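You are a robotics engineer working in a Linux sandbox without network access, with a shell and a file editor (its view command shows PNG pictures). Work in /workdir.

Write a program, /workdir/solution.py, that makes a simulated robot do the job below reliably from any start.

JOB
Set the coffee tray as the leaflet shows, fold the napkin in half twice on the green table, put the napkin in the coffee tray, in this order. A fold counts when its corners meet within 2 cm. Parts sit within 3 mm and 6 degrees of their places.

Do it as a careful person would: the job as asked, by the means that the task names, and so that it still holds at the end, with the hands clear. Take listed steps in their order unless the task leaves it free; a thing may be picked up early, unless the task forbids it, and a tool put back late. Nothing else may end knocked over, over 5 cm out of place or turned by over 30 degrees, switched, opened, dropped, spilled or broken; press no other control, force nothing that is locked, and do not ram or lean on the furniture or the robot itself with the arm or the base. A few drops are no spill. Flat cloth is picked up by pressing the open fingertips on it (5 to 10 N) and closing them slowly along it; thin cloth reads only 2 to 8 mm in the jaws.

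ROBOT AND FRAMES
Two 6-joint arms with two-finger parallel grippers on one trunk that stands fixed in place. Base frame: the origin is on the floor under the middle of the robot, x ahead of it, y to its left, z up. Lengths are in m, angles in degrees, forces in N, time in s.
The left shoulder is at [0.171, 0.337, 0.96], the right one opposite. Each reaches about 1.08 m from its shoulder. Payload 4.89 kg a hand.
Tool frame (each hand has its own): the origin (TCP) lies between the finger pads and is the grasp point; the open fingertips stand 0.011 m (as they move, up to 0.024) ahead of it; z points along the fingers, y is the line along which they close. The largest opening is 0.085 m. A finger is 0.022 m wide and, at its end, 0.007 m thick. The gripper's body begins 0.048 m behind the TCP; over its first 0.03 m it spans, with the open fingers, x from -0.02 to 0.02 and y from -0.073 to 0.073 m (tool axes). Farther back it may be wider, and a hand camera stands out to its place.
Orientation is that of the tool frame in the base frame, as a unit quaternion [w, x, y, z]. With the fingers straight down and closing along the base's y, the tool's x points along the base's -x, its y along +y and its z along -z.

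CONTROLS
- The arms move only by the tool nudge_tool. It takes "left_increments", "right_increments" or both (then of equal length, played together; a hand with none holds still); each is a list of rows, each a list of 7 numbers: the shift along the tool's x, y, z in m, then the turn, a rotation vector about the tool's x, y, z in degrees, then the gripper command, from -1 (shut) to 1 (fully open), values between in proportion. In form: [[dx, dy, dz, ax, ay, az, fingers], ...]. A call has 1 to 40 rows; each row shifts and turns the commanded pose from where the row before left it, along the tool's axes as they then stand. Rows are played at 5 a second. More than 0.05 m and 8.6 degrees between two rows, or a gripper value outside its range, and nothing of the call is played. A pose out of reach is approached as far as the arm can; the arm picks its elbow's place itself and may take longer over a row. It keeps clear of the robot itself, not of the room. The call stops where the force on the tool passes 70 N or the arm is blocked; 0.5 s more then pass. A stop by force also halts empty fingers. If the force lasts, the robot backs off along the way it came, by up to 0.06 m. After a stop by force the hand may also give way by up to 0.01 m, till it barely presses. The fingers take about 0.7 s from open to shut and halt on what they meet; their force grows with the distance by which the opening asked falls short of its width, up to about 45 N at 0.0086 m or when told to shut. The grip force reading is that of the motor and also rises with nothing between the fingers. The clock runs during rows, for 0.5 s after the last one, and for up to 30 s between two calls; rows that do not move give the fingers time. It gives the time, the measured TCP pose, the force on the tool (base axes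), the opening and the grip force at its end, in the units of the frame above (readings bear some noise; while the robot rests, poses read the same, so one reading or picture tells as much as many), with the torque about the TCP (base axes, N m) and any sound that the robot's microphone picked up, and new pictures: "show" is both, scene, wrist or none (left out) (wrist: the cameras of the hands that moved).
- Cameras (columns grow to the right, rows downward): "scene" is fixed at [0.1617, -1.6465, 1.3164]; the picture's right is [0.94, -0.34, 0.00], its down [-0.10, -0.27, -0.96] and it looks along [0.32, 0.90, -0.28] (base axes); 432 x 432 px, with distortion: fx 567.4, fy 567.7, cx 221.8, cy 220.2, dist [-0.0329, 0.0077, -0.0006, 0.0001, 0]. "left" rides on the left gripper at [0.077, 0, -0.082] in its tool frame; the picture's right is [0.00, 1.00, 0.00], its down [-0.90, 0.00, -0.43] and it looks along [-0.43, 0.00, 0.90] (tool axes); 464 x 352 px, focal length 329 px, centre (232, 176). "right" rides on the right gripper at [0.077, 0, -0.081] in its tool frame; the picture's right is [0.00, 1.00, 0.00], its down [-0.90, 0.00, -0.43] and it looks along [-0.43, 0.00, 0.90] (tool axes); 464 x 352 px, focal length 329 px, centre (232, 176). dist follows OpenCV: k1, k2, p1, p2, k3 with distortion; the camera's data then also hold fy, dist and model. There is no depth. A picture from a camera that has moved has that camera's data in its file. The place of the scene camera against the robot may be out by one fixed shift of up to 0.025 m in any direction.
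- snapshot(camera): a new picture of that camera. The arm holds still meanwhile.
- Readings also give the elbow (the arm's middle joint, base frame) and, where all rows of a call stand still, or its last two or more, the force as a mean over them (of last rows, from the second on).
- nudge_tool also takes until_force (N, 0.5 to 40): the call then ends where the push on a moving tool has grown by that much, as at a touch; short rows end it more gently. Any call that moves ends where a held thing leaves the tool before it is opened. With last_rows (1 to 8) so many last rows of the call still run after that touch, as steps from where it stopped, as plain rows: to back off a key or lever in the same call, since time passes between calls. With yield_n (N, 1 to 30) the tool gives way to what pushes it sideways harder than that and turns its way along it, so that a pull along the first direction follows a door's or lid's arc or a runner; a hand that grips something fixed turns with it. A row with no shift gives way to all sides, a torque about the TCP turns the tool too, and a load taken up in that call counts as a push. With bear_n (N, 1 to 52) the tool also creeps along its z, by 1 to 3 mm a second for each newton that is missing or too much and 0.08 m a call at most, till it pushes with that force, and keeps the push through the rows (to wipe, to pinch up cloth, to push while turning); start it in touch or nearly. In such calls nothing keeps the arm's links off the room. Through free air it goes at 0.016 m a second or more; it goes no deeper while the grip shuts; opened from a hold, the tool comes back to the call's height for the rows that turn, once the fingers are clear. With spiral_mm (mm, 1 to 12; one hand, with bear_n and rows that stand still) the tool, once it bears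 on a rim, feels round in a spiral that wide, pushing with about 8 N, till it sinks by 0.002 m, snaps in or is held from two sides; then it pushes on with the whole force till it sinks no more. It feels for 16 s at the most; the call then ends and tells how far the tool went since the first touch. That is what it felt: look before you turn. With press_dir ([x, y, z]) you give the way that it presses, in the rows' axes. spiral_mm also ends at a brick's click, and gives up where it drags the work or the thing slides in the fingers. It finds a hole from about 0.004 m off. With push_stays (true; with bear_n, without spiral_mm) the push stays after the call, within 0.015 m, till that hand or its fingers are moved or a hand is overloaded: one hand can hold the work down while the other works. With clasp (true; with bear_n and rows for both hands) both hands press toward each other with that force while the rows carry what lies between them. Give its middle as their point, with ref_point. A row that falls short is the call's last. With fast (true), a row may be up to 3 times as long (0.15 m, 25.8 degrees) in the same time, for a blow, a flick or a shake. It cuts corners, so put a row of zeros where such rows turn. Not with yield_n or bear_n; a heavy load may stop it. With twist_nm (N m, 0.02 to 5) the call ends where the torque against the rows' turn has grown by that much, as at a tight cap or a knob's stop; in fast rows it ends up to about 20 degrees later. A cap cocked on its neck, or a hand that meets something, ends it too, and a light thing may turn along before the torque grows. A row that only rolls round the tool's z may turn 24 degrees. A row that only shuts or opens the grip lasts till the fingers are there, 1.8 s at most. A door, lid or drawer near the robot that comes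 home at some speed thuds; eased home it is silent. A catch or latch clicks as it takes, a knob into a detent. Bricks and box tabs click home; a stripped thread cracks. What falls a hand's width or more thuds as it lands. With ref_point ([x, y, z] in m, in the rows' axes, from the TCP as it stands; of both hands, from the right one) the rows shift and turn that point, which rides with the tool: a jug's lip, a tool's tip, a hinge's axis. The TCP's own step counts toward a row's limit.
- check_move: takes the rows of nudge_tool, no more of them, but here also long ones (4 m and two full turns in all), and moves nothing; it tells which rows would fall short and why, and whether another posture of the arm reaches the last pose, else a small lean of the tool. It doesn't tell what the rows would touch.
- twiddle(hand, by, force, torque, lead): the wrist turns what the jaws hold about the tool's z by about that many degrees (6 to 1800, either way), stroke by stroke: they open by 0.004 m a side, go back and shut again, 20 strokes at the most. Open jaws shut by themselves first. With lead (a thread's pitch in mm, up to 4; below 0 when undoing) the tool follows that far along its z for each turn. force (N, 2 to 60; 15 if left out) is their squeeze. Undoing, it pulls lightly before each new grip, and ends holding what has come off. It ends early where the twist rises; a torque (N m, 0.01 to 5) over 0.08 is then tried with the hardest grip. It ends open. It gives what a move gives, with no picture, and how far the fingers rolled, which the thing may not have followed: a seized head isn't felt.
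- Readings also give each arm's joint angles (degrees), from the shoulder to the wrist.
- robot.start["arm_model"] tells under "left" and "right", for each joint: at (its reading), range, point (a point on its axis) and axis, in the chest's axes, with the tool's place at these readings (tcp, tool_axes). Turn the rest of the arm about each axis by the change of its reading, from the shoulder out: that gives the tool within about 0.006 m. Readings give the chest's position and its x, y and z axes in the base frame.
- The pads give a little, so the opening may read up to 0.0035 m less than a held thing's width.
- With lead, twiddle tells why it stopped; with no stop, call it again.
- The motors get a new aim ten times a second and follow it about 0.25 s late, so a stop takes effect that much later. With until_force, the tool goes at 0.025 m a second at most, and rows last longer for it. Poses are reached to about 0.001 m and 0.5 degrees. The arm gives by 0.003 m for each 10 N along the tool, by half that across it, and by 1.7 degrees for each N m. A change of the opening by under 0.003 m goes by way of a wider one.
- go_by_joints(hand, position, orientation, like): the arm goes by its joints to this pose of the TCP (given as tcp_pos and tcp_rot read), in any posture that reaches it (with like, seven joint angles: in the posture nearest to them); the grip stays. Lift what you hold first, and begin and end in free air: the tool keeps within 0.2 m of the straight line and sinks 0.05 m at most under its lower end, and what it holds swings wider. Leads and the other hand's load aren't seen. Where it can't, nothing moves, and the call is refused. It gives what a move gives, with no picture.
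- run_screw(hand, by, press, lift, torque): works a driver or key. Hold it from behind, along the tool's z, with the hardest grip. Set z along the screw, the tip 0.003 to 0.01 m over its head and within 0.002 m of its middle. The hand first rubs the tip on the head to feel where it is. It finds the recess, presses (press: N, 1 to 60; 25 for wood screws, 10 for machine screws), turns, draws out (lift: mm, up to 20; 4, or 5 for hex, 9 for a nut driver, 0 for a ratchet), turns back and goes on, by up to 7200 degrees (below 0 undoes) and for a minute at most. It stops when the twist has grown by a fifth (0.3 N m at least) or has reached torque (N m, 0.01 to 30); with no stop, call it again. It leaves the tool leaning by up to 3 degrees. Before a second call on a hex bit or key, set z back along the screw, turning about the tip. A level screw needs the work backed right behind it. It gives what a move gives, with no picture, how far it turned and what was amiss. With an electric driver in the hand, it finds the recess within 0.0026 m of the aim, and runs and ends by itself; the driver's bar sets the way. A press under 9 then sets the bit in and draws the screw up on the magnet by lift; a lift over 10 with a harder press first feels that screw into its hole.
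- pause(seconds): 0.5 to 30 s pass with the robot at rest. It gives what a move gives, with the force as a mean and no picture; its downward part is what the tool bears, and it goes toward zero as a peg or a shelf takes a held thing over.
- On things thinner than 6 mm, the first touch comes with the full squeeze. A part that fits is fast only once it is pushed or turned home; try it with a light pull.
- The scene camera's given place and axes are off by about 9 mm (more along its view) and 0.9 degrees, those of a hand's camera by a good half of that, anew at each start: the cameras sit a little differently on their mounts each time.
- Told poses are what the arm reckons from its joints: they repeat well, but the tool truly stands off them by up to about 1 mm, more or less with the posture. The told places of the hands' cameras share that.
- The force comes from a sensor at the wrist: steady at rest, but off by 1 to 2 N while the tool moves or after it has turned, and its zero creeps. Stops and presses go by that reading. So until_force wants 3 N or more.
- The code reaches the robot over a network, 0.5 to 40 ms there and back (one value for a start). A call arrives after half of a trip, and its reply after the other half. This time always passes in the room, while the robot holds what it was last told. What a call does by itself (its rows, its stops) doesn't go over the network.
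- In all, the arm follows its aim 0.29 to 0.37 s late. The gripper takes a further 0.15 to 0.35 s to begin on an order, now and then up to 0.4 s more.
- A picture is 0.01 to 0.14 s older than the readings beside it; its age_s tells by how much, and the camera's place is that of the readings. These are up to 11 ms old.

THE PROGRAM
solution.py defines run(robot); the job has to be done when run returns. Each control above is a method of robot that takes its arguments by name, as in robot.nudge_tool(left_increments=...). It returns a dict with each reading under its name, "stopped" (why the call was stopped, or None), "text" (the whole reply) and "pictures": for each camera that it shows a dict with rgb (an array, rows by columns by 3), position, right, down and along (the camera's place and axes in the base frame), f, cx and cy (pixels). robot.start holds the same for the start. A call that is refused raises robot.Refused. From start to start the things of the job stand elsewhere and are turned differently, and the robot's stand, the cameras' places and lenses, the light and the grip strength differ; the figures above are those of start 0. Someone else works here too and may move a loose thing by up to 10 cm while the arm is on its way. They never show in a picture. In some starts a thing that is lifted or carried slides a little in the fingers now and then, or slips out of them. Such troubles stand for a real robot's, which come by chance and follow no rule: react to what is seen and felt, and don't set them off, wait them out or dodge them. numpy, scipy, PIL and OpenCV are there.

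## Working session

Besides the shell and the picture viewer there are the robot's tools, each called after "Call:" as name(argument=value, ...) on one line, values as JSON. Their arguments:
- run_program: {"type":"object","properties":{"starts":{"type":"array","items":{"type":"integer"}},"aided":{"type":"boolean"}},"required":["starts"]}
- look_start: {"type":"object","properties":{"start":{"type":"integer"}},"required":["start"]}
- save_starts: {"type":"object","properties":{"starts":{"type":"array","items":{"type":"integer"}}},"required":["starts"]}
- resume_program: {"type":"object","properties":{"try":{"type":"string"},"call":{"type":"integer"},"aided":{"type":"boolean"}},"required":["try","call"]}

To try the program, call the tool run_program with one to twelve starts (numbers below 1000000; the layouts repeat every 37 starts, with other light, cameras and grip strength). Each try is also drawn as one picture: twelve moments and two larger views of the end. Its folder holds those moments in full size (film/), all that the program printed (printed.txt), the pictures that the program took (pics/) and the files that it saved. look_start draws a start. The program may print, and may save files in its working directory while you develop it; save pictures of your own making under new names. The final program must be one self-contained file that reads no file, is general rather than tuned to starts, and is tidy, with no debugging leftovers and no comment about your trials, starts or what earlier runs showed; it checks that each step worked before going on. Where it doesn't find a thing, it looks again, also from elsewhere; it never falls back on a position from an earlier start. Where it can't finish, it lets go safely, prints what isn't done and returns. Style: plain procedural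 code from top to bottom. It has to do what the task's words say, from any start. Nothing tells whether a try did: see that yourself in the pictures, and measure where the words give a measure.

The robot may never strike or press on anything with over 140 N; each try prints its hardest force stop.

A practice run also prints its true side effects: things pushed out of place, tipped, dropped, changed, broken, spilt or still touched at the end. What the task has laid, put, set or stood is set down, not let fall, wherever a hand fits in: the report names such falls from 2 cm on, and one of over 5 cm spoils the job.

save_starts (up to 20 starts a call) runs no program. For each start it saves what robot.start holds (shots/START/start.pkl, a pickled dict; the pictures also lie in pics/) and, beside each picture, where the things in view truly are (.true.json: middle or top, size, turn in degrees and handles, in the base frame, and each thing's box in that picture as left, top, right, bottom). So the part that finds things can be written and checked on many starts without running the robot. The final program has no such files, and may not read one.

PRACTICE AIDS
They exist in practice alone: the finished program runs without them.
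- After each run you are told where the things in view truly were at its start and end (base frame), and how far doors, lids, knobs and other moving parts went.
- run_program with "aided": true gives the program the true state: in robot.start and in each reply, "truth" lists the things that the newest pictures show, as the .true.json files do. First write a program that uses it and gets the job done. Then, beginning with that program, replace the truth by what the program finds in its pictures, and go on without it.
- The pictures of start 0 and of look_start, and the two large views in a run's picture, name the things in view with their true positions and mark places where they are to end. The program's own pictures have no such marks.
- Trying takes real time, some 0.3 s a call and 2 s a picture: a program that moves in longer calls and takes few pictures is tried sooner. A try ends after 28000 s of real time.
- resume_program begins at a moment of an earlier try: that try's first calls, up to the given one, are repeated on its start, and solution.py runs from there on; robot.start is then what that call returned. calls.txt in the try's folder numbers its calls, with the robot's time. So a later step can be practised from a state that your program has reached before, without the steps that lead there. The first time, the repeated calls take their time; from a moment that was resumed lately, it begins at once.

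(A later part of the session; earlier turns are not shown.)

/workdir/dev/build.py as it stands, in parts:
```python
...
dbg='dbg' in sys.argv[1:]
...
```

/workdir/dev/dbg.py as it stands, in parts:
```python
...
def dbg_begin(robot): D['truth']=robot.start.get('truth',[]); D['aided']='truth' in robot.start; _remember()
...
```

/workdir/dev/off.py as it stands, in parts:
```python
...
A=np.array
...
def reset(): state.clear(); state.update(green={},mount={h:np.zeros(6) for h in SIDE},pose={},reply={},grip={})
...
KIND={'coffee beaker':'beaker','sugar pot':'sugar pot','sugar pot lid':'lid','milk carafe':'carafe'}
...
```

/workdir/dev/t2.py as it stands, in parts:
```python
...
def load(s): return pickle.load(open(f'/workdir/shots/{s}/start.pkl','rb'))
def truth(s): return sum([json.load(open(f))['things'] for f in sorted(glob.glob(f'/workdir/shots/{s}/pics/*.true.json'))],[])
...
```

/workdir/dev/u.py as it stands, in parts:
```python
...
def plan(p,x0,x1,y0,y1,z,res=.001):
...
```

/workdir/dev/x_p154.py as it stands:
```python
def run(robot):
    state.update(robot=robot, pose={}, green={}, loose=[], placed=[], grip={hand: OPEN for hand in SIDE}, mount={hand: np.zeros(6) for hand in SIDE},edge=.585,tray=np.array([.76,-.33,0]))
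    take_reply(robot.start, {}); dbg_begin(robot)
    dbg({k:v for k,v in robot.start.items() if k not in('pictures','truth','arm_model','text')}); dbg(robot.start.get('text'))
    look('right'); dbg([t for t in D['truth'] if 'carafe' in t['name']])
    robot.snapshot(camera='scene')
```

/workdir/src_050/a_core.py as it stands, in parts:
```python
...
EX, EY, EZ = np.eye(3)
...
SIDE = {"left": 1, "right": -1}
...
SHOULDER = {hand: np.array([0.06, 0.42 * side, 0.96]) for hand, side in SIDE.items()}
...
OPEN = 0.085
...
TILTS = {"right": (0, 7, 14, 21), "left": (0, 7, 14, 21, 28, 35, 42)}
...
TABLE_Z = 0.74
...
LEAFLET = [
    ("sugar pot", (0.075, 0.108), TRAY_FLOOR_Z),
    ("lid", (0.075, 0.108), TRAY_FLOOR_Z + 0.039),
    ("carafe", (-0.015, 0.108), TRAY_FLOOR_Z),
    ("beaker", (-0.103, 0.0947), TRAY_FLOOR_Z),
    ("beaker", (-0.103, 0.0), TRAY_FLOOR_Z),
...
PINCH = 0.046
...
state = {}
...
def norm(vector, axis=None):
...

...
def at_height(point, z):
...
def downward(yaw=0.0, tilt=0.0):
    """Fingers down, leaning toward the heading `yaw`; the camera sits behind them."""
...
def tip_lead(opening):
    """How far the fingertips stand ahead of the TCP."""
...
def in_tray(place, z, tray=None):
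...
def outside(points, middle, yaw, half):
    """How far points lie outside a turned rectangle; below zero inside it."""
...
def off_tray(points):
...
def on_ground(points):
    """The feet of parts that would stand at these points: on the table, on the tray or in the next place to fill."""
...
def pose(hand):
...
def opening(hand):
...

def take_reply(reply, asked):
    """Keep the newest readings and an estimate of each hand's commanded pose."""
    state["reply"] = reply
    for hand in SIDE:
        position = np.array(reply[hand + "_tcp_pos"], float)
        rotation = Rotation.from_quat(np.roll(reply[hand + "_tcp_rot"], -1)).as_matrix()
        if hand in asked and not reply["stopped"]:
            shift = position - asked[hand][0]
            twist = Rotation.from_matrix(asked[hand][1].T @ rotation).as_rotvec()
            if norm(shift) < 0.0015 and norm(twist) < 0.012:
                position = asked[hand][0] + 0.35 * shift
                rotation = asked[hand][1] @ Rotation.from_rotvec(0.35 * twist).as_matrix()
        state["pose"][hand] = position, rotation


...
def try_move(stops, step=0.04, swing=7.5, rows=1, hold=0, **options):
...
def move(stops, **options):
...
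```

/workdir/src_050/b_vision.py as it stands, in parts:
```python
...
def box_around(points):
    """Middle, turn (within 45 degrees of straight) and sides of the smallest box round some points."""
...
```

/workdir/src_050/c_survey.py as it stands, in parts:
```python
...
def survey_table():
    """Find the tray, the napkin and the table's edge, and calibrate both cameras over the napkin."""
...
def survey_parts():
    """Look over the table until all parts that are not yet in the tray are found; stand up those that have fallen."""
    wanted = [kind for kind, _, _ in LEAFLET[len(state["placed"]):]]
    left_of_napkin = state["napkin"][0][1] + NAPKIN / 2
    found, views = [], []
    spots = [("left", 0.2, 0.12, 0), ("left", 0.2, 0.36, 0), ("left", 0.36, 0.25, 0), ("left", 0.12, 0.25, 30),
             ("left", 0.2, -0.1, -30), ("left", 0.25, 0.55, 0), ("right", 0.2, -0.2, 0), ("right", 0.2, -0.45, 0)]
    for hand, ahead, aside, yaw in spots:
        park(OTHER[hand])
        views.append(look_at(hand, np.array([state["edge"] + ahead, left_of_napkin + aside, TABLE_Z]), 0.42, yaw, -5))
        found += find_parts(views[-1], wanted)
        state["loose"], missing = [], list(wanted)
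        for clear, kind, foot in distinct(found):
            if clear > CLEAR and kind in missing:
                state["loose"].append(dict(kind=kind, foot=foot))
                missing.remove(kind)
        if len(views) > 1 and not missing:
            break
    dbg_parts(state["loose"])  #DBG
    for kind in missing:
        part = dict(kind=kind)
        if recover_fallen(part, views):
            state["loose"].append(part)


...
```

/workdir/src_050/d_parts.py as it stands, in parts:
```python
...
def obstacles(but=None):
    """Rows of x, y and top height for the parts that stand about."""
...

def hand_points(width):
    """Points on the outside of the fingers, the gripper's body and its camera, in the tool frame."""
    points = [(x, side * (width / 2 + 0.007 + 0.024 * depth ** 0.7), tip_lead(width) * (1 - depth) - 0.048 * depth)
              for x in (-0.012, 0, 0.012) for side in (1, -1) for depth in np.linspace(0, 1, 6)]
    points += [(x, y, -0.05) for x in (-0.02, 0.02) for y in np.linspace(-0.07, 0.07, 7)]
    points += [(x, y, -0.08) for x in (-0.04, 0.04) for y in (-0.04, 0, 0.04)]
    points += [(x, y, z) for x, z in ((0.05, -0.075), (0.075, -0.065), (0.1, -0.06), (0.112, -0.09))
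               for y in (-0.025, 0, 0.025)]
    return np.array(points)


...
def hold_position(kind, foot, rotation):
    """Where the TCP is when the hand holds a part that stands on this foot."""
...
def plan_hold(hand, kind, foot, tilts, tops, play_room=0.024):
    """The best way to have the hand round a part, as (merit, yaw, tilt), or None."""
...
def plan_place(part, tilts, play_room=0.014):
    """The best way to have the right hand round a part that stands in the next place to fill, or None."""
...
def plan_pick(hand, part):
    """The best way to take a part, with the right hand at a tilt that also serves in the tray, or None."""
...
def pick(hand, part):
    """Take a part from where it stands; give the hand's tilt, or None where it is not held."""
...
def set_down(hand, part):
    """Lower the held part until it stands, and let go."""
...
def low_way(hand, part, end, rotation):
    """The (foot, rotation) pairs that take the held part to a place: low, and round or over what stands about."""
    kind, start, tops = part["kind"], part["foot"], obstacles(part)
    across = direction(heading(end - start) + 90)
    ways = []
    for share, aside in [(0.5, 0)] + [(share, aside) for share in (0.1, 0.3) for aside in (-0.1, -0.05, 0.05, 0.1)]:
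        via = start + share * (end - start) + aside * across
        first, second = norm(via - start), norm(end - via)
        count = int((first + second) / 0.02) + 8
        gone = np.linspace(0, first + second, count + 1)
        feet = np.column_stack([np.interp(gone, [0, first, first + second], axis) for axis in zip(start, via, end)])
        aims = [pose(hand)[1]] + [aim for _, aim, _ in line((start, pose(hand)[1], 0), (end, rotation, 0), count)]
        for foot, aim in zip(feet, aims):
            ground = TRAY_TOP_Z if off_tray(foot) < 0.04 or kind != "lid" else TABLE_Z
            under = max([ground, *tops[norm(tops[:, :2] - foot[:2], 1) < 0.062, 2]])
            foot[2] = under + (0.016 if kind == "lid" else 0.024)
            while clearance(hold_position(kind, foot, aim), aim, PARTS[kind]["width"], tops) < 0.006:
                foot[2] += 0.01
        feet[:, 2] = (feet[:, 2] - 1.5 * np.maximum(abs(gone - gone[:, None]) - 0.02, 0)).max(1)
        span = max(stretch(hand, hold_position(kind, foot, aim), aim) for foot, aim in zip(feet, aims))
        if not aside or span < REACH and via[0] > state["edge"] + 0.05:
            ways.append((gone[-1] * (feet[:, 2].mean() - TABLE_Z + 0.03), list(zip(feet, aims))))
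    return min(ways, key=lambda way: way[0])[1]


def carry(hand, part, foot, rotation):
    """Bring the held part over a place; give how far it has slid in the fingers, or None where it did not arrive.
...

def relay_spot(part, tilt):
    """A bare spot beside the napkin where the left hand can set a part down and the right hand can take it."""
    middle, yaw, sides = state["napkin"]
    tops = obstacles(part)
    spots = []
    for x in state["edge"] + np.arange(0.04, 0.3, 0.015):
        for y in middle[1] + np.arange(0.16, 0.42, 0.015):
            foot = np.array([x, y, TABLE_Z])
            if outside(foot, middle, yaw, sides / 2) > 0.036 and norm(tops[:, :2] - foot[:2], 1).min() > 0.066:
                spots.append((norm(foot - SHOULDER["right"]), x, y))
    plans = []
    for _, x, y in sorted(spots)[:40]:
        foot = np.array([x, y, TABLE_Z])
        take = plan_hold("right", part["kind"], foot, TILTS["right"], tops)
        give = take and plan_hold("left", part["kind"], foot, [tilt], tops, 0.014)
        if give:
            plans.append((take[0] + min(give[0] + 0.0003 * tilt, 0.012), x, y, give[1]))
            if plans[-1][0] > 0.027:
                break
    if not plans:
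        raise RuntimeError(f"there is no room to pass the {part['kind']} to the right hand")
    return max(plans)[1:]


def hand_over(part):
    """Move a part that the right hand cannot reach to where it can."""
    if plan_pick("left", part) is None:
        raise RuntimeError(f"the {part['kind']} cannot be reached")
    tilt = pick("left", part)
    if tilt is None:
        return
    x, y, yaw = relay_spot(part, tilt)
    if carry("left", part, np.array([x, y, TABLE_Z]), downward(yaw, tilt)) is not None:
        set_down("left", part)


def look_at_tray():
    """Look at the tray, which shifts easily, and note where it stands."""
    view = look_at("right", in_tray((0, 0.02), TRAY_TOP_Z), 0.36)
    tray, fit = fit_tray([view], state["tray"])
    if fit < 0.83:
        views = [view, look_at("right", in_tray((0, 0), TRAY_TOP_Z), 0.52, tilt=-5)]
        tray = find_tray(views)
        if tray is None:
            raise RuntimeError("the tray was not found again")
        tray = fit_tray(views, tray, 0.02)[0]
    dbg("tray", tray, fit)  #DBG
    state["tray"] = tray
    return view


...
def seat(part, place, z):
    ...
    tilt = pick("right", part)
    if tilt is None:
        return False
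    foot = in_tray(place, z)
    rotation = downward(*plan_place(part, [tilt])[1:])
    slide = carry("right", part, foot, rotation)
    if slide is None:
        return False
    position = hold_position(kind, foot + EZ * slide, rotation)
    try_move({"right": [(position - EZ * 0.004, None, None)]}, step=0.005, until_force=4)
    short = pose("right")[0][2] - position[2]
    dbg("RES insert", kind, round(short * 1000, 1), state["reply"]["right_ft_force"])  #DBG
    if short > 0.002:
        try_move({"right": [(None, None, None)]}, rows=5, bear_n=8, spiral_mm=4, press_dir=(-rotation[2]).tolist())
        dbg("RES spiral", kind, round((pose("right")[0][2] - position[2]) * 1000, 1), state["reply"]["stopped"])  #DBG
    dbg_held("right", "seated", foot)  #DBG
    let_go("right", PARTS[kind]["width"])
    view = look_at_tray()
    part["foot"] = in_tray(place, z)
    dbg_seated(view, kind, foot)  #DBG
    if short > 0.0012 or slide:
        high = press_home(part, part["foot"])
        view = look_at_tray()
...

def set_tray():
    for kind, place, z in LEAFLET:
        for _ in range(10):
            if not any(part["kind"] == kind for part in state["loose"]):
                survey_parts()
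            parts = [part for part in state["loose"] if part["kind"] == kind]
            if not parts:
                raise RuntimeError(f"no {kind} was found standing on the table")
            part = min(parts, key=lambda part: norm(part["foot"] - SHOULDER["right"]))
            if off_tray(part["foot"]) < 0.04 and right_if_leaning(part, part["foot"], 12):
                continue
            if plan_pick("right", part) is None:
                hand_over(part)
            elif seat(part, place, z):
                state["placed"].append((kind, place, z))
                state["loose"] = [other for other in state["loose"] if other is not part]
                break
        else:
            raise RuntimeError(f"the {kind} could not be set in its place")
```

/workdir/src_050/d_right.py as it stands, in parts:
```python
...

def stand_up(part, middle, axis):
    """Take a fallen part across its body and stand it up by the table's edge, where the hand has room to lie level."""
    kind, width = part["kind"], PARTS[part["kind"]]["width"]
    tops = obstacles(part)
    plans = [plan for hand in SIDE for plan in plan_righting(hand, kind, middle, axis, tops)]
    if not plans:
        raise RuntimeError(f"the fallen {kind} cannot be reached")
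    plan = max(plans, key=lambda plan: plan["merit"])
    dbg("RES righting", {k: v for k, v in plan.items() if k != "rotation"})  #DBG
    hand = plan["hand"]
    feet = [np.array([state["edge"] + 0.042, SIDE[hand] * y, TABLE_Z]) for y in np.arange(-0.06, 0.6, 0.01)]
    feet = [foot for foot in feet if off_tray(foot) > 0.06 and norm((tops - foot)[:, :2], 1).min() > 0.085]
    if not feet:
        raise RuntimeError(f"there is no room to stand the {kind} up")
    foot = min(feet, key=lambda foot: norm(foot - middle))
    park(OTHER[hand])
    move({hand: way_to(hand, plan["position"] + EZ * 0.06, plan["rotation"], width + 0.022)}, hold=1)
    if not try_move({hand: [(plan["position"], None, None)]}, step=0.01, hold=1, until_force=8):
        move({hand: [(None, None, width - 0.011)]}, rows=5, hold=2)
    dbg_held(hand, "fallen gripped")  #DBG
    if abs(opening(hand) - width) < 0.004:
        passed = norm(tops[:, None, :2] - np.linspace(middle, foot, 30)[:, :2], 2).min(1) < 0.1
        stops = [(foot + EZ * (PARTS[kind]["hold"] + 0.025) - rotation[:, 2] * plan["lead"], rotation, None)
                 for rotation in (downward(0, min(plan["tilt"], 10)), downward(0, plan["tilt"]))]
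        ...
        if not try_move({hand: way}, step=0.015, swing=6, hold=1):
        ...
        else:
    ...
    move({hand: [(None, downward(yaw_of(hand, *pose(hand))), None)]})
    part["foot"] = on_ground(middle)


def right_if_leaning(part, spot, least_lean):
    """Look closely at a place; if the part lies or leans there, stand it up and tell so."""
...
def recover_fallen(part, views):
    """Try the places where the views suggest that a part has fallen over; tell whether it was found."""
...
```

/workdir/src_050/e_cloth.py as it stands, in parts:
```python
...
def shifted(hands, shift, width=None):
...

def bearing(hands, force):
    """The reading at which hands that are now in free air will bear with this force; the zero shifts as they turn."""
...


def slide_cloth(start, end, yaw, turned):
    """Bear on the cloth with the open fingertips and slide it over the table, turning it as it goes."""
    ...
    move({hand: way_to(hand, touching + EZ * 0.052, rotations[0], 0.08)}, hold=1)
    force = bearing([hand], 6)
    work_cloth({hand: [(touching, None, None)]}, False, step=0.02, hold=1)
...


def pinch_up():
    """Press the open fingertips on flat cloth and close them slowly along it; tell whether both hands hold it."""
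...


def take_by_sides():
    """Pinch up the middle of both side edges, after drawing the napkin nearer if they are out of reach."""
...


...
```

```bash
cd /workdir; cat dev/t8.py; cat dev/t2.py | head -30; python -c "
import json;print(json.dumps(json.load(open('shots/6/pics/000_scene.true.json')))[:2500])"
```

```text
exec(open('/workdir/dev/off.py').read())
import time
for s in range(37):
    reset(); T=truth(s); P={(KIND[t['name']],*t['centre'][:2]) for t in T if t['name'] in KIND}
    tr=[t['centre'] for t in T if t['name']=='coffee tray' and 'centre' in t][0]
    state.update(tray=A([*tr[:2],0]),edge=tr[0]-.185,placed=[],loose=[dict(kind=k,foot=A([x,y,.74])) for k,x,y in P],napkin=box_around(A([t for t in T if t['name']=='napkin'][0]['own_corners'])))
    out=[]; t0=time.time()
    for kind,place,z in LEAFLET:
        part=min([p for p in state['loose'] if p['kind']==kind],key=lambda p:norm(p['foot'][:2]-[.06,-.42]))
        pl=plan_pick('right',part); o=''
        if pl is None:
            pl=plan_pick('left',part); sp=pl and relay_spot(part,pl[2])
            if not sp: out.append('FAIL %s %s'%(kind,pl)); state['loose']=[p for p in state['loose'] if p is not part]; continue
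            o='L%d/%.0f>'%(pl[2],pl[0]*1000+.3*pl[2]); part['foot']=A([sp[1],sp[2],.74]); pl=plan_pick('right',part)
        foot=in_tray(place,z); tops=obstacles(part); q=plan_hold('right',kind,foot,(pl[2],),tops[norm(tops[:,:2]-foot[:2],1)>.02],.014)
        out.append(o+'R%d/%.0f'%(pl[2],pl[0]*1000+.3*pl[2])+(':%.0f'%(q[0]*1000+.3*q[2]) if q else ':NONE')); state['loose']=[p for p in state['loose'] if p is not part]; state['placed'].append((kind,place,z))
    print(s,'%.1fs'%(time.time()-t0),' '.join(out))
import pickle,json,glob,numpy as np,cv2
def load(s): return pickle.load(open(f'/workdir/shots/{s}/start.pkl','rb'))
def truth(s): return sum([json.load(open(f))['things'] for f in sorted(glob.glob(f'/workdir/shots/{s}/pics/*.true.json'))],[])
def proj(pic,P):
    d=np.asarray(P,float)-pic['position']; z=d@pic['along']
    return np.stack([pic['cx']+pic['f']*(d@pic['right'])/z,pic['cy']+pic['f']*(d@pic['down'])/z],-1)
if __name__=='__main__':
    out=[]
    for s in range(37):
        st=load(s); pic={k:np.array(v) if isinstance(v,list) else v for k,v in st['pictures']['right'].items()}
        c=np.array([t for t in truth(s) if t['name']=='napkin'][0]['own_corners'])
        p=proj(pic,c)
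        if (p.min(0)>0).all() and p[:,0].max()<464 and p[:,1].max()<352:
            dst=np.float32([[20,340],[340,340],[340,20],[20,20]])
            im=cv2.warpPerspective(pic['rgb'][...,::-1].copy(),cv2.getPerspectiveTransform(np.float32(p),dst),(360,360),flags=cv2.INTER_CUBIC)
            cv2.putText(im,str(s),(0,14),0,.5,(0,255,255)); out.append(im)
    print(len(out))
    if out: cv2.imwrite('/workdir/dev/m.png',np.hstack(out[:4]))
{"time_s": 0.0, "things": [{"name": "coffee beaker", "centre": [0.766, 0.453, 0.768], "size": [0.048, 0.048, 0.056], "yaw": -93.0, "tilt": 0, "foot_top_z": [0.74, 0.796], "box": [218, 130, 232, 151]}, {"name": "coffee beaker", "centre": [0.768, 0.21, 0.768], "size": [0.048, 0.048, 0.056], "yaw": 80.0, "tilt": 0, "foot_top_z": [0.74, 0.796], "box": [220, 164, 237, 189]}, {"name": "coffee beaker", "centre": [0.66, 0.215, 0.768], "size": [0.048, 0.048, 0.056], "yaw": -172.0, "tilt": 0, "foot_top_z": [0.74, 0.796], "box": [183, 164, 200, 188]}, {"name": "sugar pot", "centre": [0.944, 0.26, 0.763], "size": [0.048, 0.048, 0.046], "yaw": -73.0, "tilt": 0, "foot_top_z": [0.74, 0.786], "box": [276, 158, 294, 178]}, {"name": "sugar pot lid", "centre": [0.642, 0.415, 0.755], "size": [0.049, 0.049, 0.03], "yaw": 172.0, "tilt": 0, "foot_top_z": [0.74, 0.77], "box": [182, 145, 196, 157]}, {"name": "milk carafe", "centre": [0.821, 0.334, 0.783], "size": [0.048, 0.048, 0.086], "yaw": 144.0, "tilt": 0, "foot_top_z": [0.74, 0.826], "box": [236, 137, 251, 168]}, {"name": "napkin", "centre": [0.758, -0.018, 0.74], "corners": [[0.902, 0.137, 0.741], [0.598, 0.136, 0.741], [0.604, -0.167, 0.741], [0.908, -0.166, 0.741]], "top_z": 0.743, "own_corners": [[0.598, 0.136, 0.741], [0.604, -0.167, 0.741], [0.908, -0.166, 0.741], [0.902, 0.137, 0.741]], "lies_open":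 1.0, "box": [162, 197, 297, 276]}, {"name": "green table", "top": [0.935, -0.02, 0.74], "size": [1.38, 0.7], "yaw": -90.0}, {"name": "coffee tray", "top": [0.791, -0.361, 0.746], "size": [0.206, 0.196], "yaw": -90.0}, {"name": "coffee tray", "centre": [0.76, -0.33, 0.749], "size": [0.286, 0.276, 0.018], "yaw": -90.0, "tilt": 0, "foot_top_z": [0.74, 0.758], "box": [153, 274, 325, 410]}]}
```

```bash
cd /workdir; cat > dev/t50.py <<'E'
exec(open('/workdir/dev/off.py').read())
import time
from multiprocessing import Pool
def prof(hand,part,plan,foot,rot):
    R=downward(*plan[1:]); state['pose'][hand]=hold_position(part['kind'],part['foot'],R),R
    way=low_way(hand,part,foot,rot); F=A([f for f,_ in way]); off=off_tray(F)>0.04
    seg=np.r_[F[0,2]-.74,norm(np.diff(F,axis=0),1)]
    hi=(F[:,2]-.74>.05)&off
    return seg[hi].sum(),seg.sum(),(F[off,2].max()-.74)
def one(s):
    reset(); T=truth(s); P={(KIND[t['name']],*t['centre'][:2]) for t in T if t['name'] in KIND}
    tr=[t['centre'] for t in T if t['name']=='coffee tray' and 'centre' in t][0]
    tb=[t for t in T if t['name']=='green table'][0]
    state.update(tray=A([*tr[:2],0]),edge=tb['top'][0]-.35,placed=[],loose=[dict(kind=k,foot=A([x,y,.74])) for k,x,y in sorted(P)],napkin=box_around(A([t for t in T if t['name']=='napkin'][0]['own_corners'])))
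    out=[]; t0=time.time(); H=0;L=0
    for kind,place,z in LEAFLET:
        part=min([p for p in state['loose'] if p['kind']==kind],key=lambda p:norm(p['foot']-SHOULDER['right']))
        pl=plan_pick('right',part); o=kind[0]+':'
        if pl is None:
            pl=plan_pick('left',part); sp=pl and relay_spot(part,pl[2])
            if not sp: out.append('FAIL %s %s'%(kind,pl)); state['loose']=[p for p in state['loose'] if p is not part]; continue
            f=A([sp[0],sp[1],.74]); h,l,m=prof('left',part,pl,f,downward(sp[2],pl[2])); H+=h;L+=l
            o+='L%d(%.0f,%.0f)>[%.0f]'%(pl[2],h*100,m*100,(f[0]-state['edge'])*100); part['foot']=f; pl=plan_pick('right',part)
        foot=in_tray(place,z); q=plan_place(part,[pl[2]])
        h,l,m=prof('right',part,pl,foot,downward(*q[1:])); H+=h;L+=l
        out.append(o+'R%d(%.0f,%.0f)'%(pl[2],h*100,m*100)); state['loose']=[p for p in state['loose'] if p is not part]; state['placed'].append((kind,place,z))
    return s,time.time()-t0,out,H,L
res=Pool(4).map(one,range(37))
for s,t,out,H,L in res: print(s,'%.1fs'%t,' '.join(out))
print(sum(r[3] for r in res),sum(r[4] for r in res))
E
nproc; time python dev/t50.py
```

```text
2multiprocessing.pool.RemoteTraceback: 
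"""
Traceback (most recent call last):
  File "/workdir/dev/t50.py", line 13, in one
    tb=[t for t in T if t['name']=='green table'][0]
       ~~~~~~~~~~~~~~~~~~~~~~~~~~~~~~~~~~~~~~~~~~^^^
IndexError: list index out of range
"""

The above exception was the direct cause of the following exception:

Traceback (most recent call last):
  File "/workdir/dev/t50.py", line 28, in <module>
    res=Pool(4).map(one,range(37))
IndexError: list index out of range

real	0m50.423s
user	1m36.998s
sys	0m0.237s
```

```bash
cd /workdir; sed -i "s/    tb=\[t for t in T if t\['name'\]=='green table'\]\[0\]/    tb=([t for t in T if t['name']=='green table']+[dict(top=[tr[0]+.175])])[0]/; s/Pool(4)/Pool(2)/" dev/t50.py; time python dev/t50.py
```

```text
0 2.2s s:R21(0,4) l:L0(0,2)>[4]R0(23,7) c:L0(0,4)>[4]R0(22,8) b:R0(0,4) b:R21(0,4) b:L0(0,4)>[4]R0(0,4)
1 2.0s s:R14(20,8) l:R21(3,5) c:R21(0,4) b:R0(0,4) b:L0(0,4)>[4]R0(0,5) b:L7(0,4)>[4]R0(0,4)
2 3.1s s:L7(18,8)>[4]R0(0,4) l:L0(0,2)>[4]R0(3,5) c:L0(18,8)>[4]R0(0,4) b:R21(0,4) b:L0(0,4)>[4]R0(3,7) b:L0(0,4)>[4]R0(0,4)
3 2.5s s:L0(19,8)>[4]R0(0,4) l:L0(18,7)>[4]R0(3,5) c:L7(0,4)>[4]R0(0,4) b:R0(0,4) b:R7(2,5) b:R14(0,4)
4 2.3s s:R21(0,4) l:L0(19,7)>[4]R0(3,5) c:L0(19,8)>[4]R0(0,4) b:R7(0,4) b:R21(0,4) b:L0(0,4)>[4]R0(0,4)
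5 2.9s s:L0(0,4)>[4]R0(0,4) l:L0(16,7)>[4]R0(0,3) c:L0(22,8)>[4]R0(0,4) b:R21(0,4) b:L0(0,4)>[4]R0(3,7) b:L0(0,4)>[4]R0(0,4)
6 3.0s s:L0(16,8)>[4]R0(24,8) l:L0(0,2)>[4]R0(23,7) c:L0(0,4)>[4]R0(24,8) b:R0(0,4) b:R14(0,4) b:L0(0,4)>[4]R0(0,4)
7 3.4s s:L0(0,4)>[15]R7(0,4) l:L0(0,2)>[15]R7(3,5) c:L0(0,4)>[15]R7(0,4) b:R7(0,4) b:L0(0,4)>[4]R0(3,7) b:L14(0,4)>[4]R0(0,4)
8 2.6s s:R7(0,4) l:L0(19,7)>[4]R0(3,5) c:L0(21,8)>[4]R0(0,4) b:R21(0,4) b:L0(0,4)>[4]R0(3,7) b:L0(0,4)>[4]R0(0,4)
9 2.4s s:L0(23,8)>[4]R0(0,4) l:L0(16,7)>[4]R0(3,5) c:L0(20,8)>[4]R0(0,4) b:R7(0,4) b:R14(0,4) b:R21(0,4)
10 2.5s s:R0(5,5) l:R0(3,5) c:L0(0,4)>[4]R0(0,4) b:R0(0,4) b:L0(0,4)>[4]R0(3,7) b:L0(0,4)>[4]R0(0,4)
11 3.2s s:L0(0,4)>[10]R21(23,8) l:L0(0,2)>[10]R21(22,7) c:R21(0,4) b:R0(0,4) b:R21(0,4) b:L0(0,4)>[4]R0(0,4)
12 2.6s s:L0(18,8)>[16]R0(0,4) l:L0(17,7)>[16]R0(3,5) c:R0(0,4) b:R7(0,4) b:R7(0,4) b:L0(0,4)>[4]R0(0,4)
13 3.1s s:L0(17,8)>[4]R21(19,5) l:R14(3,5) c:L7(17,8)>[4]R7(0,4) b:L0(0,4)>[4]R7(0,4) b:L0(0,4)>[4]R7(0,5) b:L0(0,4)>[4]R7(0,4)
14 2.1s s:L7(0,4)>[12]R0(0,4) l:L0(18,7)>[12]R0(3,5) c:R0(0,4) b:R0(0,4) b:R0(0,4) b:R21(0,4)
15 2.8s s:L14(16,8)>[12]R14(20,8) l:R0(3,5) c:L0(0,4)>[4]R0(0,4) b:R7(0,4) b:R14(0,4) b:L0(0,4)>[4]R0(0,4)
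16 2.8s s:L0(0,4)>[4]R0(21,8) l:L0(0,2)>[4]R0(20,7) c:L0(14,8)>[4]R0(22,8) b:R0(0,4) b:R14(0,4) b:L0(0,4)>[4]R0(0,4)
17 3.4s s:L0(19,8)>[4]R0(0,4) l:L0(18,7)>[4]R0(3,5) c:L0(0,4)>[4]R0(0,4) b:L0(0,4)>[4]R0(0,4) b:L0(0,4)>[4]R0(3,7) b:L0(0,4)>[4]R0(0,4)
18 2.5s s:L0(20,8)>[4]R0(0,4) l:L0(19,7)>[4]R0(3,5) c:R14(20,8) b:R0(0,4) b:R14(0,4) b:L0(0,4)>[4]R0(0,4)
19 1.9s s:R21(21,8) l:L0(30,7)>[4]R0(3,5) c:R14(17,8) b:R0(0,4) b:R0(3,7) b:R7(0,4)
20 2.6s s:R7(0,4) l:R21(3,5) c:L0(0,4)>[4]R0(0,4) b:L0(0,4)>[4]R0(0,4) b:L0(0,4)>[4]R0(0,5) b:L0(0,4)>[4]R0(0,4)
21 3.0s s:L0(4,5)>[10]R0(0,4) l:L0(25,10)>[10]R0(3,5) c:L0(0,4)>[10]R0(0,4) b:R0(0,4) b:L0(0,4)>[4]R0(0,4) b:L0(0,4)>[4]R0(0,4)
22 3.1s s:R14(0,4) l:L0(10,7)>[4]R0(3,5) c:L0(0,4)>[4]R0(0,4) b:L0(0,4)>[4]R0(0,4) b:L0(0,4)>[4]R0(3,7) b:L7(0,4)>[4]R0(0,4)
23 3.2s s:L0(0,4)>[4]R0(0,4) l:L0(17,7)>[4]R0(3,5) c:L0(19,8)>[4]R0(0,4) b:R0(0,4) b:L0(0,4)>[4]R0(3,7) b:L0(0,4)>[4]R0(0,4)
24 2.2s s:R14(21,8) l:L0(27,10)>[4]R0(3,5) c:R0(0,4) b:R0(0,4) b:R0(0,4) b:L0(0,4)>[4]R0(0,4)
25 1.8s s:R7(0,4) l:L0(15,7)>[4]R0(3,5) c:R21(0,4) b:R0(0,4) b:R0(0,4) b:R7(0,4)
26 2.3s s:R0(0,4) l:L0(15,10)>[4]R0(3,5) c:R7(0,4) b:R7(0,4) b:R21(0,4) b:L0(0,4)>[4]R0(0,4)
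27 3.8s s:L0(15,5)>[13]R21(22,11) l:L0(0,2)>[15]R21(12,7) c:R0(0,4) b:R0(0,4) b:R7(0,4) b:L0(0,4)>[4]R0(0,4)
28 4.5s s:L0(0,4)>[12]R14(18,8) l:L0(0,2)>[13]R14(29,7) c:L0(0,4)>[12]R14(22,8) b:R0(0,4) b:R7(0,4) b:R14(0,4)
29 2.7s s:L7(19,8)>[4]R7(0,4) l:L0(19,7)>[4]R7(3,5) c:L0(0,4)>[4]R7(0,4) b:R21(0,4) b:L0(0,4)>[4]R7(3,7) b:L0(0,4)>[4]R7(0,4)
30 2.4s s:R0(0,4) l:R7(0,5) c:L0(0,4)>[4]R0(0,4) b:R7(0,4) b:L0(0,4)>[4]R0(3,7) b:L0(0,4)>[4]R0(0,4)
31 4.2s s:L0(0,4)>[13]R21(0,4) l:L0(0,2)>[4]R21(19,7) c:L0(16,8)>[13]R21(0,4) b:R7(0,4) b:L0(0,4)>[4]R0(3,7) b:L0(0,4)>[4]R0(0,4)
32 2.7s s:L0(0,4)>[4]R0(0,4) l:L0(0,2)>[4]R0(3,5) c:R0(0,4) b:R14(0,4) b:L0(0,4)>[4]R0(3,7) b:L0(0,4)>[4]R0(0,4)
33 2.5s s:R0(0,4) l:L0(20,7)>[4]R0(3,5) c:L0(0,4)>[4]R0(0,4) b:R7(0,4) b:L0(0,4)>[4]R0(3,7) b:L0(0,4)>[4]R0(0,4)
34 2.7s s:L7(21,8)>[4]R0(0,4) l:L0(20,7)>[4]R0(3,5) c:R14(0,4) b:R7(0,4) b:L0(0,4)>[4]R0(3,7) b:L0(0,4)>[4]R0(0,4)
35 3.0s s:L0(16,8)>[4]R0(0,4) l:L0(0,2)>[4]R0(3,5) c:L0(28,8)>[4]R0(0,4) b:R0(0,4) b:L0(0,4)>[4]R0(0,5) b:L0(0,4)>[4]R0(0,4)
36 2.1s s:R0(0,4) l:L0(15,7)>[4]R0(3,5) c:R14(0,4) b:R0(0,4) b:R14(0,4) b:L0(0,4)>[4]R0(0,4)
14.190737693605046 170.32931153766893
real	0m54.815s
user	1m41.267s
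sys	0m0.144s
```

```bash
cd /workdir; python - <<'E'
import re
p='src/d_parts.py'; s=open(p).read()
s=s.replace("""    for share, aside in [(0.5, 0)] + [(share, aside) for share in (0.1, 0.3) for aside in (-0.1, -0.05, 0.05, 0.1)]:
""","""    for share, aside in [(0.5, 0), *product((0, 0.15, 0.3, 0.6, 0.9), (-0.13, -0.09, -0.05, 0.05, 0.09, 0.13))]:
""")
s=s.replace("""            ways.append((gone[-1] * (feet[:, 2].mean() - TABLE_Z + 0.03), list(zip(feet, aims))))
""","""            ways.append((gone[-1] * np.mean((feet[:, 2] - TABLE_Z) ** 2), list(zip(feet, aims))))
""")
s=s.replace("""            plans.append((take[0] + min(give[0] + 0.0003 * tilt, 0.012), x, y, give[1]))
""","""            in_way = off_way(tops, foot, foot - 0.2 * EY).min() < 0.064
            plans.append((take[0] + min(give[0] + 0.0003 * tilt, 0.012) - 0.012 * in_way, x, y, give[1]))
""")
s=s.replace('''def hand_points(width):''','''def off_way(tops, start, end):
    """How far each of some tops stands from the straight way between two places."""
    return norm(tops[:, None, :2] - np.linspace(start, end, 30)[:, :2], 2).min(1)


def hand_points(width):''')
open(p,'w').write(s)
p='src/d_right.py'; s=open(p).read()
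s=s.replace("passed = norm(tops[:, None, :2] - np.linspace(middle, foot, 30)[:, :2], 2).min(1) < 0.1","passed = off_way(tops, middle, foot) < 0.1")
open(p,'w').write(s)
E
time python dev/t50.py
```

```text
0 7.3s s:R21(0,4) l:L0(0,2)>[15]R0(0,3) c:L0(0,4)>[15]R0(0,4) b:R0(0,4) b:R21(0,4) b:L0(0,4)>[4]R0(0,4)
1 4.9s s:R14(0,4) l:R21(3,5) c:R21(0,4) b:R0(0,4) b:L0(0,4)>[4]R0(0,5) b:L7(0,4)>[4]R0(0,4)
2 6.6s s:L7(13,5)>[4]R0(0,4) l:L0(0,2)>[4]R0(3,5) c:L0(18,8)>[4]R0(0,4) b:R21(0,4) b:L0(0,4)>[4]R0(0,4) b:L0(0,4)>[4]R0(0,4)
3 5.5s s:L0(0,4)>[4]R0(0,4) l:L0(14,7)>[4]R0(3,5) c:L7(0,4)>[4]R0(0,4) b:R0(0,4) b:R7(2,5) b:R14(0,4)
4 5.4s s:R21(0,4) l:L0(17,7)>[4]R0(3,5) c:L0(19,8)>[4]R0(0,4) b:R7(0,4) b:R21(0,4) b:L0(0,4)>[4]R0(0,4)
5 6.9s s:L0(0,4)>[4]R0(0,4) l:L0(0,2)>[4]R0(0,3) c:L0(16,8)>[4]R0(0,4) b:R21(0,4) b:L0(0,4)>[4]R0(0,4) b:L0(0,4)>[4]R0(0,4)
6 8.7s s:L0(0,4)>[25]R21(0,4) l:L0(16,7)>[25]R21(3,5) c:L0(0,4)>[25]R21(0,4) b:R0(0,4) b:R14(0,4) b:L0(0,4)>[4]R0(0,4)
7 6.3s s:L0(0,4)>[15]R7(0,4) l:L0(0,2)>[15]R7(3,5) c:L0(0,4)>[15]R7(0,4) b:R7(0,4) b:L0(0,4)>[4]R0(0,5) b:L14(0,4)>[4]R0(0,4)
8 5.6s s:R7(0,4) l:L0(19,7)>[4]R0(3,5) c:L0(0,4)>[4]R0(0,4) b:R21(0,4) b:L0(0,4)>[4]R0(0,4) b:L0(0,4)>[4]R0(0,4)
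9 5.7s s:L0(0,4)>[4]R0(0,4) l:L0(16,7)>[4]R0(0,3) c:L0(15,8)>[4]R0(0,4) b:R7(0,4) b:R14(0,4) b:R21(0,4)
10 5.7s s:R0(5,5) l:R0(3,5) c:L0(0,4)>[4]R0(0,4) b:R0(0,4) b:L0(0,4)>[4]R0(0,4) b:L0(0,4)>[4]R0(0,4)
11 5.9s s:L0(0,4)>[10]R21(24,8) l:L0(0,2)>[22]R21(3,5) c:R21(0,4) b:R0(0,4) b:R21(0,4) b:L0(0,4)>[4]R0(0,4)
12 5.9s s:L0(19,8)>[16]R0(0,4) l:L0(16,7)>[16]R0(3,5) c:R0(0,4) b:R7(0,4) b:R7(0,4) b:L0(0,4)>[4]R0(0,4)
13 6.0s s:L0(13,8)>[4]R21(19,5) l:R14(3,5) c:L7(0,4)>[4]R7(0,4) b:L0(0,4)>[4]R7(0,4) b:L0(0,4)>[4]R7(0,5) b:L0(0,4)>[4]R7(0,4)
14 5.3s s:L7(0,4)>[12]R0(0,4) l:L0(0,2)>[12]R0(3,5) c:R0(0,4) b:R0(0,4) b:R0(0,4) b:R21(0,4)
15 6.2s s:L14(9,6)>[12]R14(20,8) l:R0(3,5) c:L0(0,4)>[4]R0(0,4) b:R7(0,4) b:R14(0,4) b:L0(0,4)>[4]R0(0,4)
16 7.9s s:L0(17,8)>[16]R0(0,4) l:L0(0,2)>[16]R0(3,5) c:L0(0,4)>[16]R0(0,4) b:R0(0,4) b:R14(0,4) b:L0(0,4)>[4]R0(0,4)
17 7.0s s:L0(19,8)>[4]R0(0,4) l:L0(17,7)>[4]R0(3,5) c:L0(0,4)>[4]R0(0,4) b:L0(0,4)>[4]R0(0,4) b:L0(0,4)>[4]R0(0,4) b:L0(0,4)>[4]R0(0,4)
18 5.6s s:L0(0,4)>[4]R0(0,4) l:L0(11,7)>[4]R0(3,5) c:R14(20,8) b:R0(0,4) b:R14(0,4) b:L0(0,4)>[4]R0(0,4)
19 4.5s s:R21(21,8) l:L0(20,7)>[4]R0(3,5) c:R14(14,8) b:R0(0,4) b:R0(0,4) b:R7(0,4)
20 5.5s s:R7(0,4) l:R21(3,5) c:L0(0,4)>[4]R0(0,4) b:L0(0,4)>[4]R0(0,4) b:L0(0,4)>[4]R0(0,5) b:L0(0,4)>[4]R0(0,4)
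21 5.4s s:L0(0,4)>[10]R0(0,4) l:L0(0,2)>[10]R0(3,5) c:L0(0,4)>[10]R0(0,4) b:R0(0,4) b:L0(0,4)>[4]R0(0,4) b:L0(0,4)>[4]R0(0,4)
22 6.0s s:R14(0,4) l:L0(0,2)>[4]R0(0,3) c:L0(0,4)>[4]R0(0,4) b:L0(0,4)>[4]R0(0,4) b:L0(0,4)>[4]R0(0,4) b:L7(0,4)>[4]R0(0,4)
23 7.1s s:L0(0,4)>[4]R0(0,4) l:L0(17,7)>[4]R0(0,3) c:L0(0,4)>[4]R0(0,4) b:R0(0,4) b:L0(0,4)>[4]R0(0,4) b:L0(0,4)>[4]R0(0,4)
24 5.9s s:R14(16,8) l:L0(20,7)>[4]R0(3,5) c:R0(0,4) b:R0(0,4) b:R0(0,4) b:L0(0,4)>[4]R0(0,4)
25 4.4s s:R7(0,4) l:L0(15,7)>[4]R0(3,5) c:R21(0,4) b:R0(0,4) b:R0(0,4) b:R7(0,4)
26 4.7s s:R0(0,4) l:L0(11,7)>[4]R0(3,5) c:R7(0,4) b:R7(0,4) b:R21(0,4) b:L0(0,4)>[4]R0(0,4)
27 6.8s s:L0(7,5)>[19]R14(0,4) l:L0(0,2)>[19]R21(5,7) c:R0(0,4) b:R0(0,4) b:R7(0,4) b:L0(0,4)>[4]R0(0,4)
28 6.9s s:L0(0,4)>[25]R21(0,4) l:L0(0,2)>[26]R21(0,3) c:L0(0,4)>[25]R21(0,4) b:R0(0,4) b:R7(0,4) b:R14(0,4)
29 6.5s s:L7(0,4)>[4]R7(0,4) l:L0(19,7)>[4]R7(0,3) c:L0(0,4)>[4]R7(0,4) b:R21(0,4) b:L0(0,4)>[4]R7(0,4) b:L0(0,4)>[4]R7(0,4)
30 6.0s s:R0(0,4) l:R7(0,5) c:L0(0,4)>[4]R0(0,4) b:R7(0,4) b:L0(0,4)>[4]R0(0,4) b:L0(0,4)>[4]R0(0,4)
31 8.3s s:L0(0,4)>[15]R21(0,4) l:L0(12,7)>[15]R21(0,3) c:L0(0,4)>[15]R21(0,4) b:R7(0,4) b:L0(0,4)>[4]R0(0,4) b:L0(0,4)>[4]R0(0,4)
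32 6.4s s:L0(0,4)>[4]R0(0,4) l:L0(0,2)>[4]R0(0,3) c:R0(0,4) b:R14(0,4) b:L0(0,4)>[4]R0(0,4) b:L0(0,4)>[4]R0(0,4)
33 6.3s s:R0(0,4) l:L0(17,7)>[4]R0(3,5) c:L0(0,4)>[4]R0(0,4) b:R7(0,4) b:L0(0,4)>[4]R0(0,4) b:L0(0,4)>[4]R0(0,4)
34 5.9s s:L7(0,4)>[4]R0(0,4) l:L0(0,2)>[4]R0(0,3) c:R14(0,4) b:R7(0,4) b:L0(0,4)>[4]R0(0,4) b:L0(0,4)>[4]R0(0,4)
35 7.4s s:L0(0,4)>[4]R0(0,4) l:L0(0,2)>[4]R0(0,3) c:L0(18,8)>[4]R0(0,4) b:R0(0,4) b:L0(0,4)>[4]R0(0,5) b:L0(0,4)>[4]R0(0,4)
36 5.5s s:R0(0,4) l:L0(0,2)>[4]R0(0,3) c:R14(0,4) b:R0(0,4) b:R14(0,4) b:L0(0,4)>[4]R0(0,4)
6.494794416026405 170.15664666766816
real	2m2.152s
user	3m45.491s
sys	0m0.125s
```

```bash
cd /workdir; python - <<'E'
p='src/d_parts.py'; s=open(p).read()
a=s.index('def relay_spot(part, tilt):'); b=s.index('def look_at_tray():')
s=s[:a]+'''def bare_spots(tops):
    """Places on the table, left of the napkin, where a part can stand clear of the others."""
    middle, yaw, sides = state["napkin"]
    feet = [np.array([state["edge"] + x, middle[1] + y, TABLE_Z])
            for x, y in product(np.arange(0.04, 0.3, 0.015), np.arange(0.16, 0.55, 0.015))]
    return [foot for foot in feet
            if outside(foot, middle, yaw, sides / 2) > 0.036 and norm(tops[:, :2] - foot[:2], 1).min() > 0.066]


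def relay_spot(part, tilt):
    """A foot and yaw at which the left hand can set a part down for the right hand to take."""
    tops, plans = obstacles(part), []
    for foot in sorted(bare_spots(tops), key=lambda foot: norm(foot - SHOULDER["right"]))[:40]:
        take = plan_hold("right", part["kind"], foot, TILTS["right"], tops)
        give = take and plan_hold("left", part["kind"], foot, [tilt], tops, 0.014)
        if give:
            in_way = off_way(tops, foot, foot - 0.2 * EY).min() < 0.064
            plans.append((take[0] + min(give[0] + 0.0003 * tilt, 0.012) - 0.012 * in_way, foot, give[1]))
            if plans[-1][0] > 0.027:
                break
    if not plans:
        raise RuntimeError(f"there is no room to pass the {part['kind']} to the right hand")
    return max(plans, key=lambda plan: plan[0])[1:]


def spare_spot(part, tilt):
    """A foot and yaw at which the left hand can set a part down well away from the others."""
    tops = obstacles(part)
    for foot in sorted(bare_spots(tops), key=lambda foot: -norm(tops[:, :2] - foot[:2], 1).min()):
        give = plan_hold("left", part["kind"], foot, [tilt], tops, 0.014)
        if give:
            return foot, give[1]
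    raise RuntimeError(f"there is no room to set the {part['kind']} aside")


def move_over(part, choose_spot):
    """Move a part with the left hand to the spot that `choose_spot` gives."""
    if plan_pick("left", part) is None:
        raise RuntimeError(f"the {part['kind']} cannot be reached")
    tilt = pick("left", part)
    if tilt is None:
        return
    foot, yaw = choose_spot(part, tilt)
    if carry("left", part, foot, downward(yaw, tilt)) is not None:
        set_down("left", part)


'''+s[b:]
s=s.replace('''        for _ in range(10):
            if not any(part["kind"] == kind for part in state["loose"]):
                survey_parts()
            parts = [part for part in state["loose"] if part["kind"] == kind]
            if not parts:
                raise RuntimeError(f"no {kind} was found standing on the table")
''','''        for _ in range(12):
            parts = [part for part in state["loose"] if part["kind"] == kind]
            if not parts:
                survey_parts()
                continue
''')
s=s.replace("                hand_over(part)\n","                move_over(part, relay_spot)\n")
s=s.replace('''            raise RuntimeError(f"the {kind} could not be set in its place")''','''            raise RuntimeError(f"the {kind} could not be {'set in its place' if parts else 'found'}")''')
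s=s.replace('''    position = hold_position(kind, foot + EZ * slide, rotation)
    try_move({"right": [(position - EZ * 0.004, None, None)]}, step=0.005, until_force=4)
    short =''','''    position, force = hold_position(kind, foot + EZ * slide, rotation), bearing("right", 8)
    try_move({"right": [(position - EZ * 0.004, None, None)]}, step=0.005, until_force=4)
    short =''')
s=s.replace('''rows=5, bear_n=8, spiral_mm=4, press_dir=(-rotation[2]).tolist())''','''rows=5, bear_n=force, spiral_mm=4, press_dir=down)''')
s=s.replace('''    if short > 0.002:
''','''    if short > 0.002:
        down = (-rotation[2]).tolist()
''')
open(p,'w').write(s)

p='src/d_right.py'; s=open(p).read()
s=s.replace('''    if not plans:
        raise RuntimeError(f"the fallen {kind} cannot be reached")
''','''    if not plans:
        make_room(part)
        return
''')
s=s.replace('''def stand_up(part, middle, axis):''','''def make_room(part):
    """Set aside the part that hems a fallen one in; all parts are then looked for anew."""
    near = [other for other in state["loose"] if other is not part and norm(other["foot"] - part["foot"]) < 0.12]
    if not near:
        raise RuntimeError(f"the fallen {part['kind']} cannot be reached")
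    move_over(min(near, key=lambda other: norm(other["foot"] - part["foot"])), spare_spot)
    state["loose"] = []


def stand_up(part, middle, axis):''')
s=s.replace('''    stand_up(part, middle, axis)
    return True''','''    part["foot"] = on_ground(middle)
    state["loose"] = [other for other in state["loose"] if other is not part] + [part]
    stand_up(part, middle, axis)
    return True''')
open(p,'w').write(s)

p='src/c_survey.py'; s=open(p).read()
s=s.replace('''        part = dict(kind=kind)
        if recover_fallen(part, views):
            state["loose"].append(part)
''','''        recover_fallen(dict(kind=kind), views)
''')
open(p,'w').write(s)

p='src/e_cloth.py'; s=open(p).read()
a=s.index('def bearing(hands, force):'); b=s.index('def slide_cloth(')
s=s[:a]+s[b:]
s=s.replace("force = bearing([hand], 6)","force = bearing(hand, 6)")
a=s.index('def pinch_up():'); b=s.index('def take_by_sides():')
s=s[:a]+'''def close_along(hand, force):
    """Shut the fingers slowly while they bear on the cloth; its shifting may stop a call, which then goes on."""
    for _ in range(4):
        state["grip"][hand] = min(PINCH, opening(hand))
        rows = max(1, round(state["grip"][hand] / 0.005))
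        if not try_move(shifted([hand], 0, 0), rows=rows, hold=1, bear_n=force):
            return


def pinch_up():
    """Press the open fingertips on flat cloth and close them slowly along it; tell whether both hands hold it."""
    empty, low = list(SIDE), TABLE_Z + 0.005 + tip_lead(PINCH)
    for press in (6, 8, 9):
        forces = {hand: bearing(hand, press) for hand in empty}
        move({hand: [(at_height(pose(hand)[0], low), None, None)] for hand in empty}, step=0.02, hold=1)
        for hand in empty:
            try_move(shifted([hand], 0), rows=5, bear_n=forces[hand])
        for hand in empty:
            close_along(hand, forces[hand])
        try_move(shifted(empty, EZ * 0.0025, 0), hold=3)
        try_move(shifted(empty, EZ * 0.012, 0), step=0.003, hold=1)
        dbg("RES pinch", [opening(hand) for hand in SIDE])  #DBG
        empty = [hand for hand in SIDE if opening(hand) <= 0.001]
        if not empty:
            return True
        move(shifted(empty, 0, PINCH), rows=4, hold=1)
    return False


'''+s[b:]
open(p,'w').write(s)

p='src/a_core.py'; s=open(p).read()
s=s.replace('''def take_reply(reply, asked):''','''def bearing(hand, force):
    """The reading at which a hand that is now in free air will bear with this force; the sensor's zero shifts."""
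    return float(np.clip(force + state["reply"][hand + "_ft_force"][2], 1, 52))


def take_reply(reply, asked):''')
open(p,'w').write(s)
E
python - <<'E'
s=open('/workdir/src/d_parts.py').read()
f=s[s.index('def set_tray():'):].replace('in LEAFLET:','in LEAFLET[2:4]:')
open('/workdir/dev/x_p154.py','w').write(f+'''

def run(robot):
    state.update(robot=robot, pose={}, green={}, loose=[], placed=list(LEAFLET[:2]), grip={hand: OPEN for hand in SIDE}, mount={hand: np.zeros(6) for hand in SIDE})
    take_reply(robot.start, {}); dbg_begin(robot)
    try:
        survey_table()
        set_tray()
    except Exception as e:
        import traceback; dbg('RES ERR',repr(e),[l.strip() for l in traceback.format_exc().splitlines() if 'File' in l])
''')
E
python dev/build.py dbg dev/x_p154.py
```

```text
1642 lines
```

Call:
resume_program(try="050_start154", call=125, aided=true)

```text
start 154: the program ran to its end; ended at 525 s after 149 calls; force stops 0; side effects: none; picture: runs/053_start154/film.png
truly, at the start (base frame, m): coffee beaker middle [0.766, 0.453, 0.768], turned -93.0 degrees; coffee beaker middle [0.768, 0.21, 0.768], turned 80.0 degrees; coffee beaker middle [0.66, 0.215, 0.768], turned -172.0 degrees; sugar pot middle [0.944, 0.26, 0.763], turned -73.0 degrees; sugar pot lid middle [0.642, 0.415, 0.755], turned 172.0 degrees; milk carafe middle [0.821, 0.334, 0.783], turned 144.0 degrees; napkin middle [0.758, -0.018, 0.74], its own corners [[0.598, 0.136, 0.741], [0.604, -0.167, 0.741], [0.908, -0.166, 0.741], [0.902, 0.137, 0.741]], 100% lying open; green table top [0.935, -0.02, 0.74], turned -90.0 degrees; coffee tray top [0.791, -0.361, 0.746], turned -90.0 degrees; coffee tray middle [0.76, -0.33, 0.749], turned -90.0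 degrees
truly, at the end (base frame, m): coffee beaker middle [0.65, -0.237, 0.774], turned 56.0 degrees; coffee beaker middle [0.614, 0.531, 0.768], turned -161.0 degrees; sugar pot middle [0.829, -0.222, 0.769], turned -152.0 degrees; sugar pot lid middle [0.828, -0.222, 0.8], turned 81.0 degrees; milk carafe middle [0.739, -0.222, 0.789], turned -161.0 degrees; napkin middle [0.758, -0.018, 0.74], its own corners [[0.598, 0.136, 0.741], [0.604, -0.167, 0.741], [0.908, -0.166, 0.741], [0.902, 0.137, 0.741]], 100% lying open; green table top [0.935, -0.02, 0.74], turned -90.0 degrees; coffee tray top [0.785, -0.361, 0.746], turned -90.0 degrees; coffee tray middle [0.754, -0.33, 0.749], turned -90.0 degrees
```

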